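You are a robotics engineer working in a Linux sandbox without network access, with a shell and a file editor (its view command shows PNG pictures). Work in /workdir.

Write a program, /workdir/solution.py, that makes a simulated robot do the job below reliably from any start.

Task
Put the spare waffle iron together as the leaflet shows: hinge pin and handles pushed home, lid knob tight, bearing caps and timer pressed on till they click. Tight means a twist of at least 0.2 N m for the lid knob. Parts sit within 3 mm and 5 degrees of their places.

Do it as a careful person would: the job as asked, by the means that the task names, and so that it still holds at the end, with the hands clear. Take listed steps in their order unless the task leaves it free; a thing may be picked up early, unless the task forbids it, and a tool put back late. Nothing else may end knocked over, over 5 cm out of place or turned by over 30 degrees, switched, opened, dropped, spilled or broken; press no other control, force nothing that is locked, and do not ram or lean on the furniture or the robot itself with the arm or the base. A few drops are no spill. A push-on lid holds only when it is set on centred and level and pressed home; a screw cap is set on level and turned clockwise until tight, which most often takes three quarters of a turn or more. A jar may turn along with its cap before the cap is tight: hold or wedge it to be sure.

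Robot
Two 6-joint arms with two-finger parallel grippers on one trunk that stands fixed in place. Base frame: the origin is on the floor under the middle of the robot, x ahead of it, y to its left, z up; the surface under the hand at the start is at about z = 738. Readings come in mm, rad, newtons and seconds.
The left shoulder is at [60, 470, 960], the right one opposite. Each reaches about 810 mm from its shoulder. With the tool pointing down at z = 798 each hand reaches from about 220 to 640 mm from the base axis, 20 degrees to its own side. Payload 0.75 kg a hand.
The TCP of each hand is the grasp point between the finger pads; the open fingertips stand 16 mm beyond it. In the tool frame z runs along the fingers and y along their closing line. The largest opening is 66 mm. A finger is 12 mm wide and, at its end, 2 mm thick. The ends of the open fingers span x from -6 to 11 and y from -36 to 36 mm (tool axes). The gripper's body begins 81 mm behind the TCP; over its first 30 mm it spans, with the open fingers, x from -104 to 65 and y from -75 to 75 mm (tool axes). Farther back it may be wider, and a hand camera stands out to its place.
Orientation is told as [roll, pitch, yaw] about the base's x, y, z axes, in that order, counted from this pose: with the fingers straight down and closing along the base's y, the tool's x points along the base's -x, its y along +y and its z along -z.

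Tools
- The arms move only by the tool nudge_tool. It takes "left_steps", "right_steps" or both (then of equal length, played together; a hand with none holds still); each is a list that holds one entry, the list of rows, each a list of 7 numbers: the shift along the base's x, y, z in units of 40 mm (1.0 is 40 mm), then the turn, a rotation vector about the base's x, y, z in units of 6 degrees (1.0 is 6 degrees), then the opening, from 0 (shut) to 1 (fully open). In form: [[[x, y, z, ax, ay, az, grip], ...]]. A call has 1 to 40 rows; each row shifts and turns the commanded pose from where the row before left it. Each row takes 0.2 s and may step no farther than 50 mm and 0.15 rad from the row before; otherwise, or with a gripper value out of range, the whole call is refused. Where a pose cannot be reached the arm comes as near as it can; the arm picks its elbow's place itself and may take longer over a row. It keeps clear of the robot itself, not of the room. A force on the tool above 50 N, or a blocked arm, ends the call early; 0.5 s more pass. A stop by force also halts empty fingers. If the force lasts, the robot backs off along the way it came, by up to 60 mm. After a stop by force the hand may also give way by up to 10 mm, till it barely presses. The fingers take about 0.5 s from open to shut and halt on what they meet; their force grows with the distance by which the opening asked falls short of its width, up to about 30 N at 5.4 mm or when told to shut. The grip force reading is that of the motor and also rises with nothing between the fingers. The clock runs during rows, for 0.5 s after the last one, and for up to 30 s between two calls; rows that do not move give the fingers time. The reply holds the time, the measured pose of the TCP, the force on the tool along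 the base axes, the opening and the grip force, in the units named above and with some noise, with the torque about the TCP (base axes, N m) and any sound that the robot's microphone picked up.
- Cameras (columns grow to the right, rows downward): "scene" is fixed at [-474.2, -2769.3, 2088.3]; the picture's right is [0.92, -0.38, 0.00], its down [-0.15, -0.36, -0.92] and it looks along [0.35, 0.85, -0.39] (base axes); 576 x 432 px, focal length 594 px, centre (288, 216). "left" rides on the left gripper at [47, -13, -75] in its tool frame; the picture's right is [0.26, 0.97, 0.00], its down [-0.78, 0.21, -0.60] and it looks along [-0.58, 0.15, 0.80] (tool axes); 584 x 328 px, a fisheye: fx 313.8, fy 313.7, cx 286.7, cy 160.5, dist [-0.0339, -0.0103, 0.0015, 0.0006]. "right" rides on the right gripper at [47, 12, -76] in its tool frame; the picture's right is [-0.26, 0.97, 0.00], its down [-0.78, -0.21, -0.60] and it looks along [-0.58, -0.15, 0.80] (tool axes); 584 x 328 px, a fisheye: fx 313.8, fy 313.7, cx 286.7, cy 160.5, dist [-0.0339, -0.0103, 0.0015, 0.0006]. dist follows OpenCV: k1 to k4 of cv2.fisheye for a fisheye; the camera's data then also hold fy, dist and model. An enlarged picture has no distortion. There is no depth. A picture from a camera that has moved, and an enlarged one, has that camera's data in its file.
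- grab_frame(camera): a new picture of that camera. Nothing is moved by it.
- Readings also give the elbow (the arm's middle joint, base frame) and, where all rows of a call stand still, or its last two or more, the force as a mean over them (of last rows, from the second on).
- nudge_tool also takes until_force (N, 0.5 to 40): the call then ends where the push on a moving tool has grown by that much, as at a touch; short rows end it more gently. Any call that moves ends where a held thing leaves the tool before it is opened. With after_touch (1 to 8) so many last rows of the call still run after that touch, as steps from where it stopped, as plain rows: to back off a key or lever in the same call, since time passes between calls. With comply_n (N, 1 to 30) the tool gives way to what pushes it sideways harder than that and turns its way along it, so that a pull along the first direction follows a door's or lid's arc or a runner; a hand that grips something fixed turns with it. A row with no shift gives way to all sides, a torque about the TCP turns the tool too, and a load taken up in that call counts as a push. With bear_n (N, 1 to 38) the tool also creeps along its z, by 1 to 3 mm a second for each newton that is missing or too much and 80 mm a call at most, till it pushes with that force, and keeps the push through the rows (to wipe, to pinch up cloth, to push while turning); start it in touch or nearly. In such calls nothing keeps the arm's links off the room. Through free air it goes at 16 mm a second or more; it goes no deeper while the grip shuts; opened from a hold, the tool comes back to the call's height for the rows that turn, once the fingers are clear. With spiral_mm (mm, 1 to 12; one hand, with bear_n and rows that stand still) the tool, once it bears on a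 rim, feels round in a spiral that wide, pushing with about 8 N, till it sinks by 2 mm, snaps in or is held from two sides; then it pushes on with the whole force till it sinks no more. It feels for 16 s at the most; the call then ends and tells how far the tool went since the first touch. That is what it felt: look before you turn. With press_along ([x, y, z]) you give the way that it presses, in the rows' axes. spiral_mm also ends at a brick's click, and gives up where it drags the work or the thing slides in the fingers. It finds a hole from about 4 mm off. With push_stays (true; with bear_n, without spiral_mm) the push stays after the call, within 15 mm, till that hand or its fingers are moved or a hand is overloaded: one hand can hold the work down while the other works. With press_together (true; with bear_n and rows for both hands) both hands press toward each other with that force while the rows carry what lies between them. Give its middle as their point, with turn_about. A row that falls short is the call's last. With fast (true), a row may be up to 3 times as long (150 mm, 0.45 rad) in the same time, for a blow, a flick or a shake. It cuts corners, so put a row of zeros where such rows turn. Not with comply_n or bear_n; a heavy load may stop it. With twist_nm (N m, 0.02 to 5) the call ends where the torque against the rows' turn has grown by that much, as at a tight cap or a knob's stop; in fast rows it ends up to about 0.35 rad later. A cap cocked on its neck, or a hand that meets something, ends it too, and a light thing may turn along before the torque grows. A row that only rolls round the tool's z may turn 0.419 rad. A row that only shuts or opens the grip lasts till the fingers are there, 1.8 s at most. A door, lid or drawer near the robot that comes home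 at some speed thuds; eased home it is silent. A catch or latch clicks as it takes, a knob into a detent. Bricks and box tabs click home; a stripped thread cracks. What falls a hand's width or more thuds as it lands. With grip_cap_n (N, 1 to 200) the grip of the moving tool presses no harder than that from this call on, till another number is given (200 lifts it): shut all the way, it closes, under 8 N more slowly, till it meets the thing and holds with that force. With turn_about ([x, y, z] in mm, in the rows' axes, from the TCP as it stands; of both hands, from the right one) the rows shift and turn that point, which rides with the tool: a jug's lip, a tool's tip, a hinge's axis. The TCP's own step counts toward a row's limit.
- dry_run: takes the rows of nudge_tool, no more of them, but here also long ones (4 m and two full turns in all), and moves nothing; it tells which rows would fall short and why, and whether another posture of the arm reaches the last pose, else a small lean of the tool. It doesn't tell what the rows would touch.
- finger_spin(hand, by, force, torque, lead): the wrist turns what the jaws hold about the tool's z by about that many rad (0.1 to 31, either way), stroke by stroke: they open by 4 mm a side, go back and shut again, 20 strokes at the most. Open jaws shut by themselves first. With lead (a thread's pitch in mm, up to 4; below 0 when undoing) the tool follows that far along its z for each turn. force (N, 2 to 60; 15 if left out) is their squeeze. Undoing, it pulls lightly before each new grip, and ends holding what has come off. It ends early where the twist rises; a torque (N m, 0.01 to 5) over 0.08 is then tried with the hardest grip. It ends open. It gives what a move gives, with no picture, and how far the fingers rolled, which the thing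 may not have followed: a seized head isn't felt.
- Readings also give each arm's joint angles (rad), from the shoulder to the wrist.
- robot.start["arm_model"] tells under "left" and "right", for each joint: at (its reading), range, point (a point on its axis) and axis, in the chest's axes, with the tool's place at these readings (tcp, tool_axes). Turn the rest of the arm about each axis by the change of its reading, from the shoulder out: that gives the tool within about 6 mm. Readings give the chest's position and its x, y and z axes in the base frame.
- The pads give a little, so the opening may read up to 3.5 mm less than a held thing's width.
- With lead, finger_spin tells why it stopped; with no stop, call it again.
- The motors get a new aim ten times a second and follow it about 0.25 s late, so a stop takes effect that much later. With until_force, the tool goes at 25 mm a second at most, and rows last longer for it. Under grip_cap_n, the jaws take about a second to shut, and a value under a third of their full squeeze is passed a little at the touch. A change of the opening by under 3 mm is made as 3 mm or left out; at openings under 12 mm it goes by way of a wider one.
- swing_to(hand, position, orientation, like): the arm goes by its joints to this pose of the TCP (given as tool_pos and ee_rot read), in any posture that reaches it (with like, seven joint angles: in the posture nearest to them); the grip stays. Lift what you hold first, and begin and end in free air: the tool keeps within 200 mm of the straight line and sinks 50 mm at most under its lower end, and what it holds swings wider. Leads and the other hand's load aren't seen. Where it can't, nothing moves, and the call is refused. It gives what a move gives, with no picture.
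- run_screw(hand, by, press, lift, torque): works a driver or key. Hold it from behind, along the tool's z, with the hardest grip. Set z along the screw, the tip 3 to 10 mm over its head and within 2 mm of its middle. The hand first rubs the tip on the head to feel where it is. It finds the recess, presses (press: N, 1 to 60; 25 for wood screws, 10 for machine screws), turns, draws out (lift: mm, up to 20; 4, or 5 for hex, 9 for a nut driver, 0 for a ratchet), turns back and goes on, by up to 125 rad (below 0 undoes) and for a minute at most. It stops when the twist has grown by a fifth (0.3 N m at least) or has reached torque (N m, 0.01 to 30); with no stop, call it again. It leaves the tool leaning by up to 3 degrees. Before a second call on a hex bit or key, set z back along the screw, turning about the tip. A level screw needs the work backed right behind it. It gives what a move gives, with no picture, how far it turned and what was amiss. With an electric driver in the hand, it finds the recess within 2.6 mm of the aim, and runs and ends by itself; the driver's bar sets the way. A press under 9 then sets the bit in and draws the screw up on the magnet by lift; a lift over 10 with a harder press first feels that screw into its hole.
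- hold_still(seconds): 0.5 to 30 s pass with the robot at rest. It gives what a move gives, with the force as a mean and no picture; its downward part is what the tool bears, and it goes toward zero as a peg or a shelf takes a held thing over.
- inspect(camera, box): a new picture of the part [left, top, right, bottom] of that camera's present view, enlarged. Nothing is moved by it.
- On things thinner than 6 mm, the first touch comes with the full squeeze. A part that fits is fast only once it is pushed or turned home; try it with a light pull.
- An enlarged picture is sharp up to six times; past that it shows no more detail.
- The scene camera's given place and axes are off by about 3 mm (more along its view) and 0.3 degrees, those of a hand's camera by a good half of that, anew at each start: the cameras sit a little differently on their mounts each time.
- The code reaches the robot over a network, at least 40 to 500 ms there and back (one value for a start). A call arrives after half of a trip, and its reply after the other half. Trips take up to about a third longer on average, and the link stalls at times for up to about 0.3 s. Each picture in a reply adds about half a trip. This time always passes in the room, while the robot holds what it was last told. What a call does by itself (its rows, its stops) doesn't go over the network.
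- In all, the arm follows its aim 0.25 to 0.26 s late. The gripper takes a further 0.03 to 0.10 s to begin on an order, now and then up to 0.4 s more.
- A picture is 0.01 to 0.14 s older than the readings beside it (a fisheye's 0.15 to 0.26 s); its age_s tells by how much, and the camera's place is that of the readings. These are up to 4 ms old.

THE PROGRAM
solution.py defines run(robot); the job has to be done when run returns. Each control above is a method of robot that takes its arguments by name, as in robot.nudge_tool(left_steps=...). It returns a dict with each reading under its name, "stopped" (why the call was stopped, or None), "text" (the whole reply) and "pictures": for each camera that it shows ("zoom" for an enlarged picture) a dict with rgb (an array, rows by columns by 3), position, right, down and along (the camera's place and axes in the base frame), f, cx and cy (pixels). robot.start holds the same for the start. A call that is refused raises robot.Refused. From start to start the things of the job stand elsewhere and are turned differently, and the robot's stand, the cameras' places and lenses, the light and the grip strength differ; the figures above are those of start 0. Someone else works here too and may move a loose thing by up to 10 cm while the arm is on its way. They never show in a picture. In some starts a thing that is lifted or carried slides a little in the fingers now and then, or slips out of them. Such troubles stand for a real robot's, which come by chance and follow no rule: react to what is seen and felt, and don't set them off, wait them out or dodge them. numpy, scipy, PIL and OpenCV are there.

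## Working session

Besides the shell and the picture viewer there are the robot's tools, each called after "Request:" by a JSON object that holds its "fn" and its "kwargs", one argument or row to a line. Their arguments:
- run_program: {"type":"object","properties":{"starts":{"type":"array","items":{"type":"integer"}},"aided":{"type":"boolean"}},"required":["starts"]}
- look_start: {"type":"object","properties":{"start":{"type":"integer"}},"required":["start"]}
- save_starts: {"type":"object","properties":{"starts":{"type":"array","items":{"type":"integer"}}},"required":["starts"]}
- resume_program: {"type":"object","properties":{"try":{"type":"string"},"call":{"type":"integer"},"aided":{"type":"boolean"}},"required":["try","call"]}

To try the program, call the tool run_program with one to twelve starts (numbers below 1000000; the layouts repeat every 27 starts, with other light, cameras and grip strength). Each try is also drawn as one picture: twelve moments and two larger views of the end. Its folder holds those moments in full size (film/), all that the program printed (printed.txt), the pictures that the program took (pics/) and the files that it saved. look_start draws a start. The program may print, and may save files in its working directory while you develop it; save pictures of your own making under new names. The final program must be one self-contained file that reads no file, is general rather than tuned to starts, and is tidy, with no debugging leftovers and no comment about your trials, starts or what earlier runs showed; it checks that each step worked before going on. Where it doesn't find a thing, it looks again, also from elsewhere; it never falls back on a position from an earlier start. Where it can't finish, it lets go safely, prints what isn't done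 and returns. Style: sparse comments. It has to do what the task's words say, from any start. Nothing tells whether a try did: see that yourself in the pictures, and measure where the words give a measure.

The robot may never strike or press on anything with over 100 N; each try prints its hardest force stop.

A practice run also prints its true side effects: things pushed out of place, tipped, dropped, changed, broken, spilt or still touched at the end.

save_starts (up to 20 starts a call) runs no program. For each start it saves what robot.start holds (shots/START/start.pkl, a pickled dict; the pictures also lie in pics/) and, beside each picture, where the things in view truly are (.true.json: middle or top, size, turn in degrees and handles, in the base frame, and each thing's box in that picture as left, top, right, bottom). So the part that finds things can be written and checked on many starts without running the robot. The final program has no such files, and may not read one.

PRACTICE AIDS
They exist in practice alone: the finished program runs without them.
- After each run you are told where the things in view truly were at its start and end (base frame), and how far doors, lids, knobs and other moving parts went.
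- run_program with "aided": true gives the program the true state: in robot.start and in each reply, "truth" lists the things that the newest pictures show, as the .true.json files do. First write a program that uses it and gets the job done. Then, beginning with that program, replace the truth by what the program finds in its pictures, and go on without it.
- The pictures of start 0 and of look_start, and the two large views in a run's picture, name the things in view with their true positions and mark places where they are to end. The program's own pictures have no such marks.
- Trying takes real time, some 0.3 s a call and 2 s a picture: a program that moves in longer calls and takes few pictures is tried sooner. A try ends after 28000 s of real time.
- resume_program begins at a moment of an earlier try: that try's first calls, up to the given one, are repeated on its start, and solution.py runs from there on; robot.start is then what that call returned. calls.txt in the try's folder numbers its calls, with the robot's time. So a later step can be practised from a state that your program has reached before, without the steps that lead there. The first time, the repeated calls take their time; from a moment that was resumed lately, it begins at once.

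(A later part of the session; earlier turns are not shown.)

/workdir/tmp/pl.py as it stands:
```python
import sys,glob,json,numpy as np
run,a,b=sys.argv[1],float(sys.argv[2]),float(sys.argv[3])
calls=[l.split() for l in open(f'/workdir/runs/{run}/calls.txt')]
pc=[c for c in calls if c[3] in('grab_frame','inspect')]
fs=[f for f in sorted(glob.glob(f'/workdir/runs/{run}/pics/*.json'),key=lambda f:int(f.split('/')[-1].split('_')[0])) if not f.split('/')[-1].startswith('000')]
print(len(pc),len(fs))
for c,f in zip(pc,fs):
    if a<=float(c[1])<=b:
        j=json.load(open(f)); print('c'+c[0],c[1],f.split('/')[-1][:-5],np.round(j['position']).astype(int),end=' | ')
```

Request:
{"fn": "run_program", "kwargs": {
  "starts": [222,223,224,225,226,227,228,229,230,231]
}}

```text
start 222: the program ran to its end; ended at 2176 s after 1120 calls; force stops 0; side effects: none; picture: runs/077_start222/film.png
truly, at the start (base frame, mm): waffle iron frame middle [627.0, -140.0, 801.0], turned -92.0 degrees; drip pan middle [613.0, -630.0, 765.0], turned 10.0 degrees; bearing block middle [429.0, -101.0, 769.0], turned 60.0 degrees; bearing block middle [297.0, -301.0, 769.0], turned -173.0 degrees; iron housing middle [400.0, 255.0, 774.0], turned -92.0 degrees; eared waffle grid middle [646.0, 144.0, 762.0], turned -93.0 degrees; bossed waffle grid middle [715.0, 397.0, 778.0], turned -154.0 degrees; iron lid middle [373.0, -533.0, 772.0], turned -94.0 degrees; hinge pin middle [452.0, -185.0, 759.0], turned -97.0 degrees; iron handle middle [727.0, -422.0, 759.0], turned 98.0 degrees; iron handle middle [598.0, -411.0, 759.0], turned -19.0 degrees; bearing cap middle [377.0, -2.0, 767.0], turned 135.0 degrees; bearing cap middle [362.0, -71.0, 767.0], turned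 -104.0 degrees; lid knob middle [337.0, -167.0, 760.0], turned 0.0 degrees; clip-on timer middle [384.0, -269.0, 759.0], turned 148.0 degrees
truly, at the end (base frame, mm): waffle iron frame middle [394.0, -134.0, 801.0], turned -90.0 degrees; drip pan middle [395.0, -133.0, 783.0], turned 90.0 degrees; bearing block middle [394.0, 16.0, 861.0], turned 90.0 degrees; iron housing middle [394.0, -175.0, 879.0], turned -90.0 degrees; eared waffle grid middle [393.0, -133.0, 871.0], turned -90.0 degrees; bossed waffle grid middle [392.0, -133.0, 907.0], turned 149.0 degrees; iron lid middle [391.0, -196.0, 908.0], turned -91.0 degrees; hinge pin middle [381.0, -17.0, 895.0], turned -91.0 degrees; iron handle middle [721.0, -426.0, 761.0], turned 99.0 degrees; iron handle middle [393.0, -355.0, 875.0], turned -90.0 degrees; bearing cap middle [393.0, -284.0, 871.0], turned 90.0 degrees; bearing cap middle [394.0, 16.0, 871.0], turned -91.0 degrees; lid knob middle [392.0, -133.0, 930.0], turned -43.0 degrees; clip-on timer middle [391.0, -191.0, 930.0], turned -91.0 degrees
truly, parts that move: high chair tray turns from 0 (shut) to 95 (open) degrees: -0 at the start, -0 to -0 on the way, -0 at the end
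Trying again: the bossed grid is too far out to be lifted.
Trying again: the handle is not where it was.
Trying again: no way to stand the handle up.
Trying again: no way to stand the handle up.
Trying again: no way to stand the handle up.
Trying again: no way to stand the handle up.
Stopped: no way to stand the handle up. Not done: handle.

start 223: the program ran to its end; ended at 2573 s after 1424 calls; force stops 0; side effects: none; picture: runs/077_start223/film.png
truly, at the start (base frame, mm): waffle iron frame middle [626.0, -63.0, 789.0], turned -88.0 degrees; drip pan middle [749.0, -523.0, 753.0], turned 115.0 degrees; bearing block middle [473.0, 48.0, 757.0], turned 44.0 degrees; bearing block middle [476.0, -40.0, 757.0], turned -113.0 degrees; iron housing middle [381.0, 319.0, 761.0], turned -92.0 degrees; eared waffle grid middle [633.0, 212.0, 749.0], turned -89.0 degrees; bossed waffle grid middle [725.0, 408.0, 766.0], turned 0.0 degrees; iron lid middle [420.0, -496.0, 760.0], turned -90.0 degrees; hinge pin middle [323.0, -167.0, 747.0], turned -9.0 degrees; iron handle middle [411.0, -219.0, 747.0], turned 132.0 degrees; iron handle middle [581.0, -342.0, 747.0], turned -41.0 degrees; bearing cap middle [345.0, 5.0, 755.0], turned -80.0 degrees; bearing cap middle [374.0, -58.0, 755.0], turned 144.0 degrees; lid knob middle [281.0, 52.0, 747.0], turned -7.0 degrees; clip-on timer middle [434.0, -140.0, 747.0], turned -72.0 degrees
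truly, at the end (base frame, mm): waffle iron frame middle [376.0, -128.0, 789.0], turned -89.0 degrees; drip pan middle [375.0, -129.0, 771.0], turned 91.0 degrees; bearing block middle [373.0, 22.0, 849.0], turned 91.0 degrees; bearing block middle [379.0, -278.0, 849.0], turned 91.0 degrees; iron housing middle [377.0, -168.0, 867.0], turned -89.0 degrees; eared waffle grid middle [377.0, -127.0, 859.0], turned -88.0 degrees; bossed waffle grid middle [378.0, -126.0, 895.0], turned -59.0 degrees; iron lid middle [377.0, -189.0, 896.0], turned -89.0 degrees; hinge pin middle [361.0, -11.0, 882.0], turned -89.0 degrees; iron handle middle [380.0, -349.0, 863.0], turned -89.0 degrees; iron handle middle [379.0, -348.0, 894.0], turned -89.0 degrees; bearing cap middle [374.0, 22.0, 859.0], turned -89.0 degrees; bearing cap middle [379.0, -278.0, 859.0], turned 92.0 degrees; lid knob middle [378.0, -126.0, 918.0], turned -47.0 degrees; clip-on timer middle [377.0, -185.0, 918.0], turned -90.0 degrees
truly, parts that move: high chair tray turns from 0 (shut) to 95 (open) degrees: -0 at the start, -0 to -0 on the way, -0 at the end
Trying again: the housing slipped out.
The waffle iron is assembled.

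start 224: the program ran to its end; ended at 2663 s after 1561 calls; force stops 0; side effects: none; picture: runs/077_start224/film.png
truly, at the start (base frame, mm): waffle iron frame middle [596.0, -124.0, 799.0], turned -95.0 degrees; drip pan middle [593.0, -562.0, 763.0], turned 85.0 degrees; bearing block middle [434.0, 21.0, 767.0], turned -16.0 degrees; bearing block middle [539.0, -391.0, 767.0], turned -44.0 degrees; iron housing middle [393.0, 274.0, 772.0], turned -93.0 degrees; eared waffle grid middle [634.0, 157.0, 760.0], turned -98.0 degrees; bossed waffle grid middle [763.0, 362.0, 776.0], turned -1.0 degrees; iron lid middle [369.0, -483.0, 770.0], turned -93.0 degrees; hinge pin middle [297.0, -215.0, 757.0], turned -74.0 degrees; iron handle middle [422.0, -241.0, 757.0], turned 26.0 degrees; iron handle middle [645.0, -434.0, 757.0], turned 174.0 degrees; bearing cap middle [320.0, -35.0, 765.0], turned 77.0 degrees; bearing cap middle [359.0, -147.0, 765.0], turned 33.0 degrees; lid knob middle [449.0, -45.0, 758.0], turned 159.0 degrees; clip-on timer middle [436.0, -150.0, 757.0], turned -24.0 degrees
truly, at the end (base frame, mm): waffle iron frame middle [365.0, -125.0, 799.0], turned -95.0 degrees; drip pan middle [364.0, -126.0, 781.0], turned 86.0 degrees; bearing block middle [377.0, 25.0, 859.0], turned -95.0 degrees; bearing block middle [353.0, -274.0, 859.0], turned 85.0 degrees; iron housing middle [362.0, -165.0, 878.0], turned -95.0 degrees; eared waffle grid middle [365.0, -124.0, 870.0], turned -94.0 degrees; bossed waffle grid middle [365.0, -123.0, 905.0], turned -54.0 degrees; iron lid middle [359.0, -186.0, 906.0], turned -95.0 degrees; hinge pin middle [361.0, -7.0, 893.0], turned -94.0 degrees; iron handle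 middle [348.0, -344.0, 873.0], turned -95.0 degrees; iron handle middle [346.0, -344.0, 905.0], turned -95.0 degrees; bearing cap middle [353.0, -274.0, 870.0], turned -94.0 degrees; bearing cap middle [377.0, 25.0, 870.0], turned 86.0 degrees; lid knob middle [365.0, -123.0, 928.0], turned 140.0 degrees; clip-on timer middle [359.0, -181.0, 928.0], turned -95.0 degrees
truly, parts that move: high chair tray turns from 0 (shut) to 95 (open) degrees: -0 at the start, -0 to -0 on the way, -0 at the end
Trying again: the bossed grid is too far out to be lifted.
The waffle iron is assembled.

start 225: the program ran to its end; ended at 2447 s after 1334 calls; force stops 0; side effects: none; picture: runs/077_start225/film.png
truly, at the start (base frame, mm): waffle iron frame middle [596.0, -82.0, 788.0], turned -95.0 degrees; drip pan middle [670.0, -544.0, 752.0], turned 143.0 degrees; bearing block middle [257.0, -110.0, 756.0], turned 9.0 degrees; bearing block middle [425.0, -63.0, 756.0], turned 155.0 degrees; iron housing middle [377.0, 347.0, 761.0], turned -95.0 degrees; eared waffle grid middle [678.0, 252.0, 749.0], turned -89.0 degrees; bossed waffle grid middle [710.0, 470.0, 765.0], turned -9.0 degrees; iron lid middle [346.0, -464.0, 759.0], turned -94.0 degrees; hinge pin middle [262.0, -194.0, 746.0], turned 176.0 degrees; iron handle middle [640.0, -313.0, 746.0], turned 177.0 degrees; iron handle middle [532.0, -351.0, 746.0], turned 145.0 degrees; bearing cap middle [320.0, -166.0, 754.0], turned 28.0 degrees; bearing cap middle [409.0, 8.0, 754.0], turned 26.0 degrees; lid knob middle [346.0, -43.0, 747.0], turned 52.0 degrees; clip-on timer middle [424.0, -198.0, 746.0], turned 148.0 degrees
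truly, at the end (base frame, mm): waffle iron frame middle [352.0, -128.0, 788.0], turned -94.0 degrees; drip pan middle [353.0, -128.0, 770.0], turned -94.0 degrees; bearing block middle [363.0, 22.0, 848.0], turned -94.0 degrees; bearing block middle [342.0, -278.0, 848.0], turned 86.0 degrees; iron housing middle [350.0, -168.0, 867.0], turned -94.0 degrees; eared waffle grid middle [353.0, -127.0, 859.0], turned -94.0 degrees; bossed waffle grid middle [353.0, -126.0, 894.0], turned -75.0 degrees; iron lid middle [348.0, -189.0, 895.0], turned -94.0 degrees; hinge pin middle [348.0, -11.0, 882.0], turned -94.0 degrees; iron handle middle [338.0, -348.0, 893.0], turned -94.0 degrees; iron handle middle [337.0, -348.0, 862.0], turned -94.0 degrees; bearing cap middle [342.0, -278.0, 858.0], turned 86.0 degrees; bearing cap middle [363.0, 21.0, 858.0], turned -94.0 degrees; lid knob middle [353.0, -126.0, 917.0], turned 92.0 degrees; clip-on timer middle [349.0, -185.0, 917.0], turned -94.0 degrees
truly, parts that move: high chair tray turns from 0 (shut) to 95 (open) degrees: -0 at the start, -0 to -0 on the way, -0 at the end
The waffle iron is assembled.

start 226: the program ran to its end; ended at 2240 s after 1219 calls; force stops 0; side effects: none; picture: runs/077_start226/film.png
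truly, at the start (base frame, mm): waffle iron frame middle [622.0, -116.0, 789.0], turned -88.0 degrees; drip pan middle [774.0, -517.0, 753.0], turned 148.0 degrees; bearing block middle [470.0, -53.0, 757.0], turned 140.0 degrees; bearing block middle [434.0, -305.0, 757.0], turned 9.0 degrees; iron housing middle [382.0, 286.0, 762.0], turned -93.0 degrees; eared waffle grid middle [629.0, 202.0, 750.0], turned -88.0 degrees; bossed waffle grid middle [672.0, 433.0, 766.0], turned 49.0 degrees; iron lid middle [403.0, -538.0, 760.0], turned -89.0 degrees; hinge pin middle [323.0, -221.0, 747.0], turned -42.0 degrees; iron handle middle [453.0, -241.0, 747.0], turned -151.0 degrees; iron handle middle [548.0, -366.0, 747.0], turned 121.0 degrees; bearing cap middle [337.0, -303.0, 755.0], turned -121.0 degrees; bearing cap middle [409.0, -48.0, 755.0], turned -20.0 degrees; lid knob middle [315.0, -43.0, 748.0], turned 18.0 degrees; clip-on timer middle [459.0, -153.0, 747.0], turned -95.0 degrees
truly, at the end (base frame, mm): waffle iron frame middle [388.0, -127.0, 789.0], turned -88.0 degrees; drip pan middle [387.0, -127.0, 771.0], turned 92.0 degrees; bearing block middle [382.0, 23.0, 849.0], turned 92.0 degrees; iron housing middle [389.0, -167.0, 868.0], turned -88.0 degrees; eared waffle grid middle [388.0, -126.0, 860.0], turned -88.0 degrees; bossed waffle grid middle [389.0, -125.0, 895.0], turned 9.0 degrees; iron lid middle [390.0, -188.0, 896.0], turned -88.0 degrees; hinge pin middle [370.0, -11.0, 883.0], turned -87.0 degrees; iron handle middle [397.0, -347.0, 863.0], turned -88.0 degrees; iron handle middle [397.0, -347.0, 895.0], turned -88.0 degrees; bearing cap middle [393.0, -277.0, 860.0], turned -88.0 degrees; bearing cap middle [382.0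, 23.0, 860.0], turned 92.0 degrees
truly, parts that move: high chair tray turns from 0 (shut) to 95 (open) degrees: -0 at the start, -0 to -0 on the way, -0 at the end
The waffle iron is assembled.

start 227: the program ran to its end; ended at 2480 s after 1303 calls; force stops 0; side effects: none; picture: runs/077_start227/film.png
truly, at the start (base frame, mm): waffle iron frame middle [592.0, -108.0, 789.0], turned -97.0 degrees; drip pan middle [651.0, -575.0, 753.0], turned -82.0 degrees; bearing block middle [302.0, -20.0, 757.0], turned 62.0 degrees; bearing block middle [358.0, 30.0, 757.0], turned -86.0 degrees; iron housing middle [389.0, 272.0, 761.0], turned -95.0 degrees; eared waffle grid middle [658.0, 193.0, 749.0], turned -97.0 degrees; bossed waffle grid middle [679.0, 437.0, 766.0], turned 131.0 degrees; iron lid middle [333.0, -493.0, 760.0], turned -99.0 degrees; hinge pin middle [556.0, -382.0, 747.0], turned -90.0 degrees; iron handle middle [425.0, -146.0, 747.0], turned -123.0 degrees; iron handle middle [441.0, 6.0, 747.0], turned 128.0 degrees; bearing cap middle [352.0, -181.0, 755.0], turned -166.0 degrees; bearing cap middle [284.0, -104.0, 755.0], turned 87.0 degrees; lid knob middle [434.0, -250.0, 747.0], turned -80.0 degrees; clip-on timer middle [367.0, -246.0, 747.0], turned -11.0 degrees
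truly, at the end (base frame, mm): waffle iron frame middle [345.0, -128.0, 789.0], turned -96.0 degrees; drip pan middle [345.0, -127.0, 771.0], turned 83.0 degrees; bearing block middle [362.0, 21.0, 849.0], turned 83.0 degrees; bearing block middle [328.0, -277.0, 849.0], turned -96.0 degrees; iron housing middle [341.0, -168.0, 867.0], turned -97.0 degrees; eared waffle grid middle [346.0, -127.0, 859.0], turned -96.0 degrees; bossed waffle grid middle [346.0, -126.0, 894.0], turned 39.0 degrees; iron lid middle [338.0, -189.0, 895.0], turned -97.0 degrees; hinge pin middle [345.0, -11.0, 882.0], turned -96.0 degrees; iron handle middle [320.0, -347.0, 894.0], turned -97.0 degrees; iron handle middle [320.0, -347.0, 862.0], turned -97.0 degrees; bearing cap middle [362.0, 21.0, 859.0], turned -96.0 degrees; bearing cap middle [328.0, -277.0, 859.0], turned 84.0 degrees; lid knob middle [346.0, -126.0, 918.0], turned -80.0 degrees; clip-on timer middle [339.0, -185.0, 918.0], turned -97.0 degrees
truly, parts that move: high chair tray turns from 0 (shut) to 95 (open) degrees: -0 at the start, -0 to -0 on the way, -0 at the end
Trying again: the eared grid slipped out.
The waffle iron is assembled.

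start 228: the program ran to its end; ended at 2514 s after 1419 calls; force stops 0; side effects: none; picture: runs/077_start228/film.png
truly, at the start (base frame, mm): waffle iron frame middle [589.0, -144.0, 799.0], turned -88.0 degrees; drip pan middle [749.0, -562.0, 763.0], turned -166.0 degrees; bearing block middle [378.0, -48.0, 767.0], turned 10.0 degrees; bearing block middle [435.0, -47.0, 767.0], turned 151.0 degrees; iron housing middle [359.0, 249.0, 771.0], turned -89.0 degrees; eared waffle grid middle [603.0, 139.0, 759.0], turned -89.0 degrees; bossed waffle grid middle [649.0, 350.0, 776.0], turned 77.0 degrees; iron lid middle [402.0, -597.0, 770.0], turned -89.0 degrees; hinge pin middle [386.0, -212.0, 757.0], turned -64.0 degrees; iron handle middle [655.0, -377.0, 757.0], turned 126.0 degrees; iron handle middle [537.0, -350.0, 757.0], turned 175.0 degrees; bearing cap middle [313.0, -5.0, 765.0], turned -103.0 degrees; bearing cap middle [375.0, -141.0, 765.0], turned -90.0 degrees; lid knob middle [296.0, -170.0, 757.0], turned 34.0 degrees; clip-on timer middle [438.0, -332.0, 757.0], turned -130.0 degrees
truly, at the end (base frame, mm): waffle iron frame middle [382.0, -127.0, 799.0], turned -91.0 degrees; drip pan middle [383.0, -127.0, 781.0], turned -91.0 degrees; bearing block middle [385.0, 23.0, 859.0], turned 89.0 degrees; iron housing middle [382.0, -167.0, 877.0], turned -91.0 degrees; eared waffle grid middle [383.0, -126.0, 869.0], turned -91.0 degrees; bossed waffle grid middle [383.0, -126.0, 904.0], turned 17.0 degrees; iron lid middle [382.0, -189.0, 905.0], turned -91.0 degrees; hinge pin middle [372.0, -10.0, 892.0], turned -91.0 degrees; iron handle middle [379.0, -348.0, 904.0], turned -91.0 degrees; iron handle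 middle [378.0, -348.0, 872.0], turned -91.0 degrees; bearing cap middle [385.0, 22.0, 869.0], turned -91.0 degrees; bearing cap middle [380.0, -277.0, 869.0], turned -91.0 degrees; clip-on timer middle [382.0, -185.0, 927.0], turned -91.0 degrees
truly, parts that move: high chair tray turns from 0 (shut) to 95 (open) degrees: -0 at the start, -0 to -0 on the way, -0 at the end
Trying again: the eared grid slipped out.
Trying again: the timer does not sit in its place.
Trying again: the timer does not sit in its place.
Trying again: the timer does not sit in its place.
Trying again: the timer does not sit in its place.
The waffle iron is assembled.

start 229: the program ran to its end; ended at 2829 s after 1350 calls; force stops 0; side effects: none; picture: runs/077_start229/film.png
truly, at the start (base frame, mm): waffle iron frame middle [633.0, -177.0, 790.0], turned -85.0 degrees; drip pan middle [763.0, -588.0, 754.0], turned -129.0 degrees; bearing block middle [305.0, -209.0, 758.0], turned -22.0 degrees; bearing block middle [373.0, -333.0, 758.0], turned -60.0 degrees; iron housing middle [369.0, 228.0, 762.0], turned -86.0 degrees; eared waffle grid middle [611.0, 140.0, 750.0], turned -84.0 degrees; bossed waffle grid middle [661.0, 380.0, 767.0], turned -31.0 degrees; iron lid middle [443.0, -563.0, 761.0], turned -82.0 degrees; hinge pin middle [308.0, -316.0, 748.0], turned 160.0 degrees; iron handle middle [406.0, -257.0, 748.0], turned -178.0 degrees; iron handle middle [592.0, -545.0, 748.0], turned 104.0 degrees; bearing cap middle [316.0, -142.0, 756.0], turned 10.0 degrees; bearing cap middle [388.0, -58.0, 756.0], turned 62.0 degrees; lid knob middle [474.0, -69.0, 748.0], turned -22.0 degrees; clip-on timer middle [442.0, -328.0, 748.0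], turned 156.0 degrees
truly, at the end (base frame, mm): waffle iron frame middle [369.0, -135.0, 790.0], turned -87.0 degrees; drip pan middle [368.0, -136.0, 772.0], turned -87.0 degrees; bearing block middle [361.0, 15.0, 850.0], turned 93.0 degrees; iron housing middle [371.0, -175.0, 868.0], turned -87.0 degrees; eared waffle grid middle [370.0, -134.0, 860.0], turned -86.0 degrees; bossed waffle grid middle [369.0, -134.0, 896.0], turned -78.0 degrees; iron lid middle [372.0, -196.0, 897.0], turned -87.0 degrees; hinge pin middle [350.0, -19.0, 883.0], turned -87.0 degrees; iron handle middle [381.0, -356.0, 864.0], turned -87.0 degrees; iron handle middle [381.0, -355.0, 895.0], turned -87.0 degrees; bearing cap middle [361.0, 14.0, 860.0], turned 93.0 degrees; bearing cap middle [376.0, -285.0, 860.0], turned 93.0 degrees; lid knob middle [369.0, -134.0, 919.0], turned -44.0 degrees; clip-on timer middle [372.0, -192.0, 919.0], turned -87.0 degrees
truly, parts that move: high chair tray turns from 0 (shut) to 95 (open) degrees: -0 at the start, -0 to -0 on the way, -0 at the end
Trying again: the bossed grid is not where it was.
The waffle iron is assembled.

start 230: the program ran to its end; ended at 2444 s after 1291 calls; force stops 0; side effects: none; picture: runs/077_start230/film.png
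truly, at the start (base frame, mm): waffle iron frame middle [562.0, -203.0, 787.0], turned -97.0 degrees; drip pan middle [676.0, -688.0, 751.0], turned -101.0 degrees; bearing block middle [422.0, -159.0, 755.0], turned 1.0 degrees; bearing block middle [417.0, -86.0, 755.0], turned 68.0 degrees; iron housing middle [370.0, 194.0, 760.0], turned -95.0 degrees; eared waffle grid middle [596.0, 79.0, 748.0], turned -96.0 degrees; bossed waffle grid middle [667.0, 306.0, 764.0], turned 24.0 degrees; iron lid middle [292.0, -599.0, 758.0], turned -92.0 degrees; hinge pin middle [286.0, -304.0, 745.0], turned 102.0 degrees; iron handle middle [392.0, -350.0, 745.0], turned -68.0 degrees; iron handle middle [558.0, -476.0, 745.0], turned -73.0 degrees; bearing cap middle [347.0, -110.0, 753.0], turned -72.0 degrees; bearing cap middle [282.0, -64.0, 753.0], turned 158.0 degrees; lid knob middle [250.0, -214.0, 746.0], turned -148.0 degrees; clip-on timer middle [351.0, -236.0, 745.0], turned -64.0 degrees
truly, at the end (base frame, mm): waffle iron frame middle [346.0, -131.0, 787.0], turned -97.0 degrees; drip pan middle [345.0, -130.0, 769.0], turned 83.0 degrees; bearing block middle [327.0, -280.0, 847.0], turned -97.0 degrees; iron housing middle [341.0, -172.0, 866.0], turned -97.0 degrees; eared waffle grid middle [346.0, -130.0, 858.0], turned -98.0 degrees; bossed waffle grid middle [346.0, -130.0, 893.0], turned -31.0 degrees; iron lid middle [338.0, -193.0, 894.0], turned -97.0 degrees; hinge pin middle [348.0, -14.0, 881.0], turned -97.0 degrees; iron handle middle [319.0, -350.0, 861.0], turned -97.0 degrees; iron handle middle [318.0, -350.0, 893.0], turned -98.0 degrees; bearing cap middle [327.0, -280.0, 858.0], turned -96.0 degrees; bearing cap middle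 [365.0, 18.0, 858.0], turned 83.0 degrees; lid knob middle [346.0, -130.0, 917.0], turned -176.0 degrees; clip-on timer middle [338.0, -188.0, 916.0], turned -98.0 degrees
truly, parts that move: high chair tray turns from 0 (shut) to 95 (open) degrees: -0 at the start, -0 to -0 on the way, -0 at the end
Trying again: the bearing cap is not where it was.
The waffle iron is assembled.

start 231: the program ran to its end; ended at 2376 s after 1393 calls; force stops 0; side effects: none; picture: runs/077_start231/film.png
truly, at the start (base frame, mm): waffle iron frame middle [599.0, -188.0, 802.0], turned -92.0 degrees; drip pan middle [612.0, -657.0, 766.0], turned 86.0 degrees; bearing block middle [346.0, -79.0, 770.0], turned 35.0 degrees; bearing block middle [415.0, -76.0, 770.0], turned -136.0 degrees; iron housing middle [388.0, 190.0, 774.0], turned -92.0 degrees; eared waffle grid middle [630.0, 132.0, 762.0], turned -91.0 degrees; bossed waffle grid middle [695.0, 332.0, 779.0], turned -88.0 degrees; iron lid middle [367.0, -593.0, 773.0], turned -92.0 degrees; hinge pin middle [434.0, -179.0, 760.0], turned -155.0 degrees; iron handle middle [446.0, -328.0, 760.0], turned -84.0 degrees; iron handle middle [522.0, -450.0, 760.0], turned -85.0 degrees; bearing cap middle [297.0, -162.0, 768.0], turned -23.0 degrees; bearing cap middle [366.0, -326.0, 768.0], turned 15.0 degrees; lid knob middle [367.0, -217.0, 760.0], turned 160.0 degrees; clip-on timer middle [293.0, -316.0, 760.0], turned -162.0 degrees
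truly, at the end (base frame, mm): waffle iron frame middle [372.0, -135.0, 802.0], turned -93.0 degrees; drip pan middle [372.0, -135.0, 784.0], turned -93.0 degrees; bearing block middle [366.0, -285.0, 862.0], turned 87.0 degrees; bearing block middle [379.0, 15.0, 862.0], turned -93.0 degrees; iron housing middle [371.0, -175.0, 880.0], turned -93.0 degrees; eared waffle grid middle [373.0, -133.0, 872.0], turned -92.0 degrees; bossed waffle grid middle [374.0, -133.0, 908.0], turned -139.0 degrees; iron lid middle [370.0, -196.0, 909.0], turned -93.0 degrees; hinge pin middle [365.0, -17.0, 895.0], turned -92.0 degrees; iron handle middle [363.0, -354.0, 907.0], turned -93.0 degrees; iron handle middle [363.0, -355.0, 875.0], turned -93.0 degrees; bearing cap middle [379.0, 15.0, 872.0], turned 87.0 degrees; bearing cap middle [366.0, -285.0, 872.0], turned 87.0 degrees; lid knob middle [374.0, -133.0, 931.0], turned 122.0 degrees; clip-on timer middle [370.0, -191.0, 931.0], turned -93.0 degrees
truly, parts that move: high chair tray turns from 0 (shut) to 95 (open) degrees: -0 at the start, -0 to -0 on the way, -0 at the end
Trying again: the bearing cap is not where it was.
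Trying again: the timer does not sit in its place.
The waffle iron is assembled.
```

```bash
cd /workdir; for s in 226 228; do ls runs/077_start$s/pics/*.png | sed 's/.*\///' | sort -n | tail -14 | tr '\n' ' '; echo; done; python - <<'E'
import cv2,glob,numpy as np
rows=[]
for s in (226,228):
    fs=sorted(glob.glob(f'runs/077_start{s}/pics/*.png'),key=lambda f:int(f.split('/')[-1].split('_')[0]))[-8:]
    ims=[]
    for f in fs:
        im=cv2.imread(f); k=min(400/im.shape[1],260/im.shape[0]); im=cv2.resize(im,None,fx=k,fy=k); c=np.zeros((260,400,3),np.uint8); c[:im.shape[0],:im.shape[1]]=im[:260,:400]
        cv2.putText(c,f'{s} '+f.split('/')[-1][:-4],(3,14),0,0.5,(0,255,255),1); ims.append(c)
    rows+= [np.hstack(ims[:4]),np.hstack(ims[4:])]
cv2.imwrite('tmp/b.png',np.vstack(rows))
e=[cv2.imread(f'runs/077_start{s}/film.png')[600:] for s in (226,228,222)]
cv2.imwrite('tmp/c.png',np.vstack(e))
E
```

```text
1231_zoom.png 1241_right.png 1242_zoom.png 1248_zoom.png 1249_zoom.png 1251_zoom.png 1252_zoom.png 1254_zoom.png 1255_zoom.png 1258_right.png 1260_right.png 1278_right.png 1280_zoom.png 1281_zoom.png 
1413_right.png 1415_right.png 1431_right.png 1433_zoom.png 1434_zoom.png 1436_right.png 1451_zoom.png 1452_zoom.png 1454_right.png 1468_zoom.png 1469_zoom.png 1471_right.png 1486_zoom.png 1487_zoom.png 
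```

View /workdir/tmp/b.png

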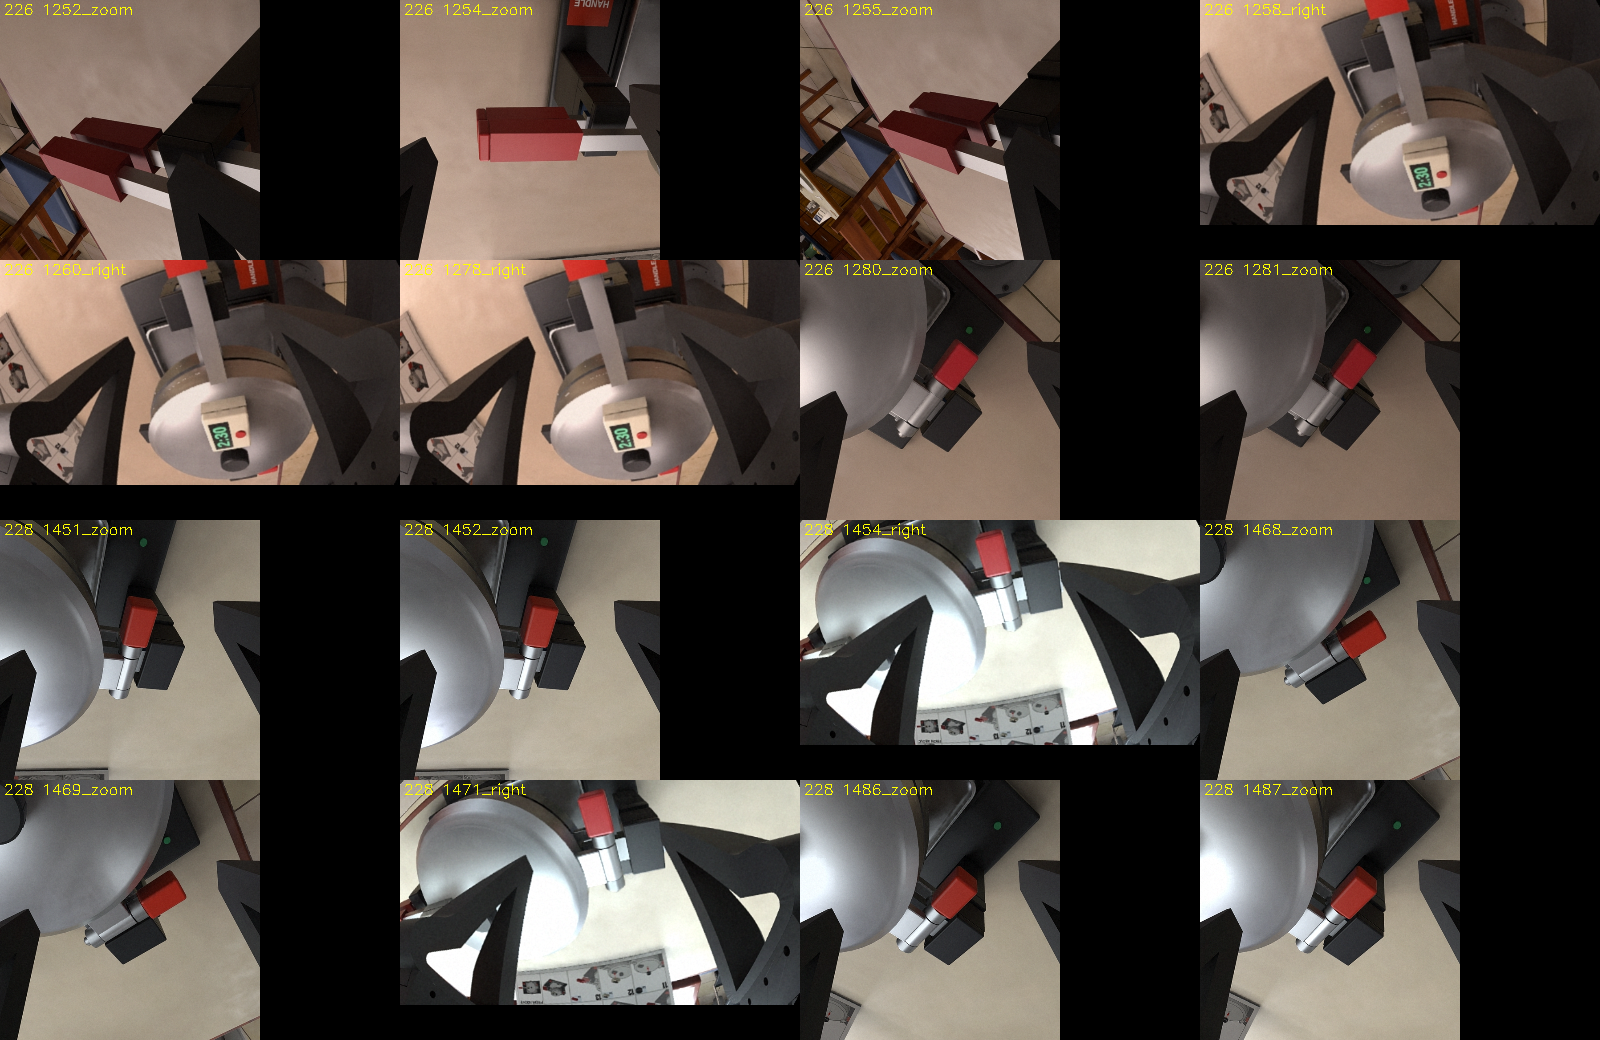

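View /workdir/tmp/c.png

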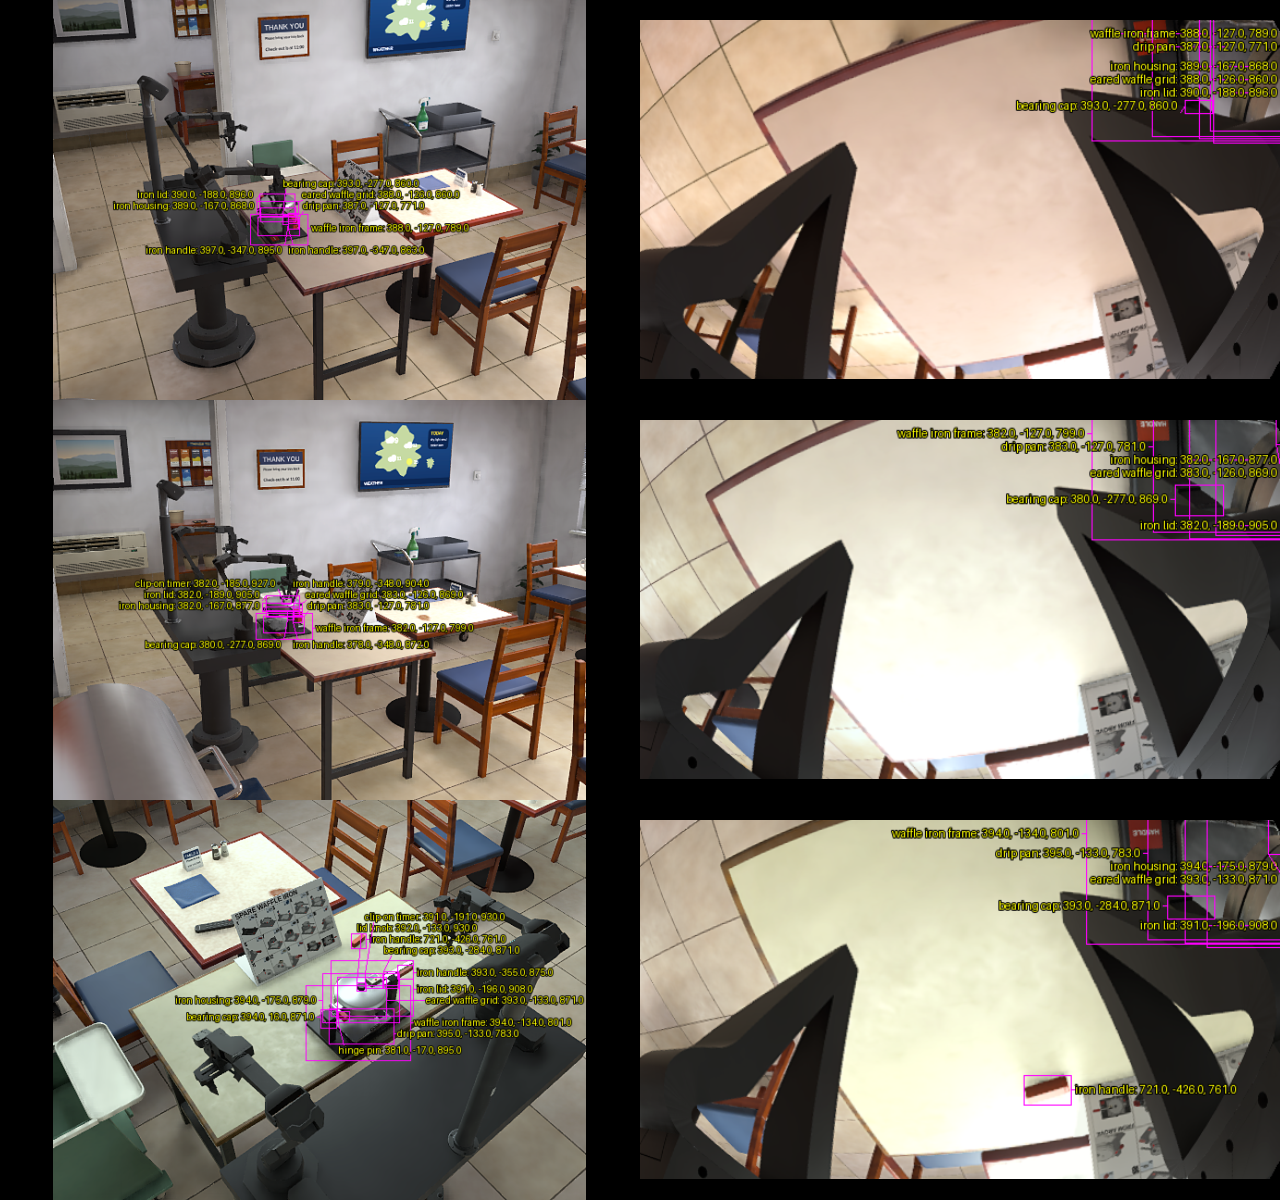

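```bash
cd /workdir && grep -n "def level_pin" -A26 src/m_job.py | cut -d- -f2-; sed -n 103,226p src/k_table.py; grep -n "def fetch" -A26 src/l_fit.py | cut -d- -f2-; sed -n 62,72p src/l_fit.py; grep -n "^def presses_on" -A8 src/j_hands.py | cut -d- -f2-; python tmp/pl.py 077_start222 1850 2200 | tr '|' '\n' | awk '{printf "%s %s %s; ", $1,$2,$3}' | sed 's/_right/r/g;s/_left/l/g;s/_zoom/z/g' | cut -c1-1500
```

```text
219:    def level_pin(self, seat):
        """Two fingertips lay the head level; a head that stands on edge is first stroked down at one side."""
        for k in range(7):
            roll = self.pin_roll(seat)
            if abs(roll) > (2.5 + 0.15 * k) * DEG:
                seat.part.put(seat.base, seat.local, spread(0.3, 0.3, 0.3, 0.3, 0.3, 0.3))
                self.press([self.right], seat, presses_on((0, -31, 20), EX, 6) if abs(roll) < 25 * DEG
                           else presses_on((np.sign(roll) * 3.8, -34, 6), EX, 30), 2.0)
            elif seat.out() > 1.3 + 0.1 * k:
                self.poke(self.right, seat, vec(0, -45, 10))
            else:
                return
        raise Trouble("the hinge pin does not lie home and level")

    def roll(self, arm, q, start, end, step=0.14, **how):
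        """Turns the wrist alone; the other joints stay at q."""
        angles = np.linspace(start, end, int(abs(end - start) / step) + 2)[1:]
        return self.send({arm: arm.rows([np.r_[q[:5], a] for a in angles]) + arm.still(2)}, **how)

    def stroke(self, arm, seat, sense):
        """Grips the knob and turns it once as far as the wrist goes; True if it has become tight."""
        self.set_grip(arm, 44)
        self.roll(arm, arm.q, arm.q[5], -sense * ROLL)
        axis = lambda: apply(seat.pose(), (0, 0, 14)) + seat.aside()
        self.settle(arm, lambda: pose(axis() + PAD[2] * EZ, rz(yaw_of(arm.pose() @ pose(R=DOWN))) @ DOWN), 0.7, 3)
        q = arm.q
        self.set_grip(arm, 0)
    def free_run(self, arm, part, grip):
        """The shift that brings a part nearest to a shoulder without its meeting anything."""
        things, P = Room(self, arm, False, [part]).things, apply(part.pose(), part.kind.coarse)
        apart, over = min(18, nearest(things, P, 20).min() - 4), max(20, self.overhang(P))
        inward, found = arm.inward(pose(part.centre())), [0 * EZ]
        for angle in np.arange(-45, 46, 15) * DEG:
            for far in np.arange(5, min(outreach(arm.hand, part.pose()) - 520, 170), 5):
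                shift = far * rz(angle) @ inward
                if (arm.joints(shifted(part.pose() @ grip.T, shift)) is None
                        or nearest(things, P + shift, 20).min() < apart or self.overhang(P + shift) > over):
                    break
                found.append(shift)
        return max(found, key=lambda shift: shift @ inward)

    def draw_nearer(self, part):
        """Drags a part that lies too far off to be taken towards the shoulder."""
        if part.kind in LARGE:
            self.clear_spot(self.way_in(part))
        arm, grip = self.handiest(self.arms, part, drawing_grips(part.kind))
        shift, press = self.free_run(arm, part, grip), 0 if part.kind is PAN else 4 + part.kind.weight
        self.reach_for(arm, part, grip)
        if press:
            self.advance(arm, lambda: part.pose() @ grip.T, -EZ, press + 1, press - 1)
        else:
            self.set_grip(arm, 0)
        start = arm.pose()
        self.play(arm, [shifted(start, k * shift) for k in np.linspace(0, 1, 2 + int(np.linalg.norm(shift) / 5))],
                  0.6 * part.kind.weight * unit(shift) - press * EZ)
        local = shifted(part.local, (arm.pose() - start)[:3, 3] * (1, 1, 0))
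        part.put(self.table, local, lying(local, 6, 6))
        self.relax(arm)
        self.draw_back(arm, grip.opening)
        self.sight(arm, part)

    def shift_to(self, part, arms, places):
        """Brings a part to the best of some (cost, pose on the table)."""
        places = sorted(places, key=lambda p: p[0])
        groups = [[k for k, (_, T) in enumerate(places) if outreach(arm.hand, T) < reach]
                  for arm in arms for reach in (630, 740)]
        places = [(places[k][0], self.table.pose() @ places[k][1])
                  for k in sorted({k for group in groups for k in group[:12] + group[12:400:12]})]
        grips = table_grips(part.kind)
        plan = self.choose(arms, part, grips, places)
        for _ in range(3):
            if plan is None and places and drawing_grips(part.kind):
                self.draw_nearer(part)
                plan = self.choose(arms, part, grips, places)
        if plan is None:
            raise Trouble(f"no way to move the {part.kind.name}")
        _, arm, grip, place = plan
        self.take(arm, part, grip)
        self.set_down(arm, inv(self.table.pose()) @ place)

    def parking_places(self, part, also):
        """Poses for a small part where the hand that is to fit it reaches it well."""
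        rests = [flat(0, 0, 0, a * DEG) for a in range(0, 360, 30)]
        at_left = lambda T: apply(inv(self.axes), T[:3, 3])[0] < self.stops[1][0] - 170
        either = part.kind in (BLOCK, CAP) and not any(
            p.fitted or at_left(p.pose()) for p in self.of_kind(part.kind) if p is not part)
        places, posts = [], apply(self.axes @ flat(*self.stops[1], 0), [(-150, 0, 0), (150, 0, 0)])
        for spare, T in self.spots(part, rests, 24 - 2 * min(self.tries, 4), also=also):
            out = (T[:3, 3] - shoulder("left" if either and at_left(T) else "right"))[:2]
            far = np.linalg.norm(out)
            across = abs(unit(out) @ T[:2, 0 if part.kind is PIN else 1]) if part.kind.turns else 0
            cost = max(0, far - 490) / 100 * (1 + across) + max(0, 290 - far) / 40 + max(spare / 40, (8 - spare) / 8)
            cost += max(0, 120 - np.linalg.norm(posts - T[:3, 3], axis=1).min()) / 40
            may_roll_off = (part.kind is KNOB) * max(0, 110 + self.overhang(T[None, :3, 3]))
            places.append((cost + may_roll_off / 80, T))
        return places

    def as_if(self, part, local, plan):
        """What plan() would give if a part lay elsewhere on the table."""
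        was, (part.parent, part.local) = (part.parent, part.local), (self.table, local)
        try:
            return plan()
        finally:
            part.parent, part.local = was

    def roomy_places(self, part, rests, count):
        spots = self.spots(part, [flat(0, 0, 0, a * DEG) @ rest for a in range(0, 360, 30) for rest in rests], 24)
        rated = [(self.belief.dice.rand() - min(spare, 50) / 100, T) for spare, T in spots[::3]
                 if 380 < min(outreach(hand, T) for hand in SIDE) < 660]
        return [T for _, T in sorted(rated, key=lambda r: r[0])[:count]]

    def quarter_turn(self, part, rests):
        """Takes a part leaning one way and sets it down leaning the other, or shifts it to where that can be done."""
        grips, on_table = turning_grips(part.kind), lambda places: [(0, self.table.pose() @ T) for T in places]
        places = on_table(self.roomy_places(part, rests, 90))
        leaning = [g for g in grips if -0.8 < (part.pose() @ g.T)[2, 2] < -0.6]
        turning = lambda: self.choose(self.arms, part, leaning, places)
        plan = turning()
        if plan is None:
            R = part.local[:3, :3]
            lies = resting(part.kind, rot(np.cross(R @ unit(R[2].round()), EZ)) @ R)
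            good = (T for T in self.roomy_places(part, [lies], 60) if self.as_if(part, T, turning))
            plan = next(filter(None, (self.choose(self.arms, part, grips, on_table([T])) for T in good)), None)
        if plan is None:
            raise Trouble(f"no way to stand the {part.kind.name} up")
        self.take(plan[1], part, plan[2])
        self.set_down(plan[1], inv(self.table.pose()) @ plan[3])

    def stand_up(self, part):
        """A part on its head goes by way of a side, a handle on its side by way of its end."""
        for _ in range(6):
            up = part.pose()[2, :3]
            if up[2] > 0.7:
                return
            if part.kind is HANDLE and abs(up[1]) > 0.7:
                self.quarter_turn(part, [resting(HANDLE, ry(-np.pi / 2))])
            else:
                self.quarter_turn(part, toppled(part.kind)[:-1] if up[2] < -0.7 else [UPRIGHT])
            if part.pose()[2, 2] > 0.7:
                self.find_anew(part)
        raise Trouble(f"the {part.kind.name} does not stay upright")

    def uncover(self, part):
        for cover in self.lying_over(part):
            self.shift_to(cover, self.arms, self.places_near(cover))

    def park(self, part, also=()):
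        self.uncover(part)
        self.stand_up(part)
        self.shift_to(part, self.arms, self.parking_places(part, also))

65:    def fetch(self, seat, arms, grips=None):
        self.uncover(seat.part)
        self.stand_up(seat.part)
        grips = grips or every_grip(seat.kind)
        plan = self.plan(seat, arms, grips)
        if plan is None or plan[0] > 2.5:
            self.relay(seat, arms, grips)
            plan = self.plan(seat, arms, grips)
        if plan is None:
            raise Trouble(f"no way to bring the {seat.kind.name} to its seat")
        _, arm, grip, place = plan
        seat.local = inv(seat.base.pose()) @ shifted(place, seat.short * seat.way())
        self.take(arm, seat.part, grip)
        return arm

    def watch(self, eye, spot):
        """Brings a free hand to where its camera shows a spot."""
        arm = self.other(eye)
        if eye.watched is not None and np.linalg.norm(eye.watched - spot) < 30:
            return True
        around_spot = spot + 14 * np.vstack([np.eye(3), -np.eye(3)])
        screens = [(hand_shape(arm.width), inv(arm.pose()))] + [
            (p.shape, inv(p.pose())) for p in self.parts if p is not arm.held]
        for distances in ((230, 290), (360, 440), (540,)):
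            rated = []
            for far in distances:
                for k, T in enumerate(self.viewpoints(eye, spot, far, (32, 22, 45))[:40:2]):
                good += [(cost + plan[0], B) for B in alike(part.kind, T)[::1 if part.kind.turns else 4]]
        self.shift_to(part, self.arms, good)

    def fetch(self, seat, arms, grips=None):
        self.uncover(seat.part)
        self.stand_up(seat.part)
        grips = grips or every_grip(seat.kind)
        plan = self.plan(seat, arms, grips)
        if plan is None or plan[0] > 2.5:
            self.relay(seat, arms, grips)
            plan = self.plan(seat, arms, grips)
38:def presses_on(point, closing, opening, lean=20):
    """Poses in which the tips of the parted fingers stand on a level face."""
    return [Grip(vec(*point) + g.T[:3, :3] @ (PAD - TIP), g.T[:3, 1], g.T[:3, 2], opening, 2 * (1 + g.T[2, 2]), play=0)
            for g in grips_at(point, closing, opening, lean=lean)]


def every_grip(kind):
    if kind is PAN:
        return [g for k in BOTH for g in grips_at((0, k * 88.5, 20), EY, 3, sway=3)] + [
295 295 ; c996 1873.5 1058z; c1007 1902.2 1069z; c1011 1908.9 1073z; c1012 1909.7 1074z; c1014 1917.4 1076r; c1021 1928.3 1084r; c1025 1940.6 1088z; c1026 1941.5 1089z; c1029 1945.5 1092z; c1030 1946.5 1093z; c1038 1955.7 1101r; c1039 1956.5 1102z; c1044 1964.3 1107z; c1045 1965.1 1108z; c1047 1969.6 1110r; c1064 1999.6 1127r; c1081 2026.9 1145r; c1083 2031.8 1147r; c1085 2036.8 1149r; c1086 2040.6 1150z; c1088 2043.7 1152r; c1090 2049.9 1154r; c1091 2050.3 1155z; c1095 2074.8 1159r; c1097 2080.5 1161r; c1098 2083.7 1162z; c1100 2086.1 1164r; c1102 2092.6 1166r; c1103 2092.9 1167z; c1106 2112.6 1170r; c1108 2123.9 1172r; c1110 2129.5 1175r; c1111 2132.7 1176z; c1113 2135.1 1178r; c1115 2142.5 1180r; c1116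 2142.8 1181z; c1119 2162.0 1184r;   ; 
```

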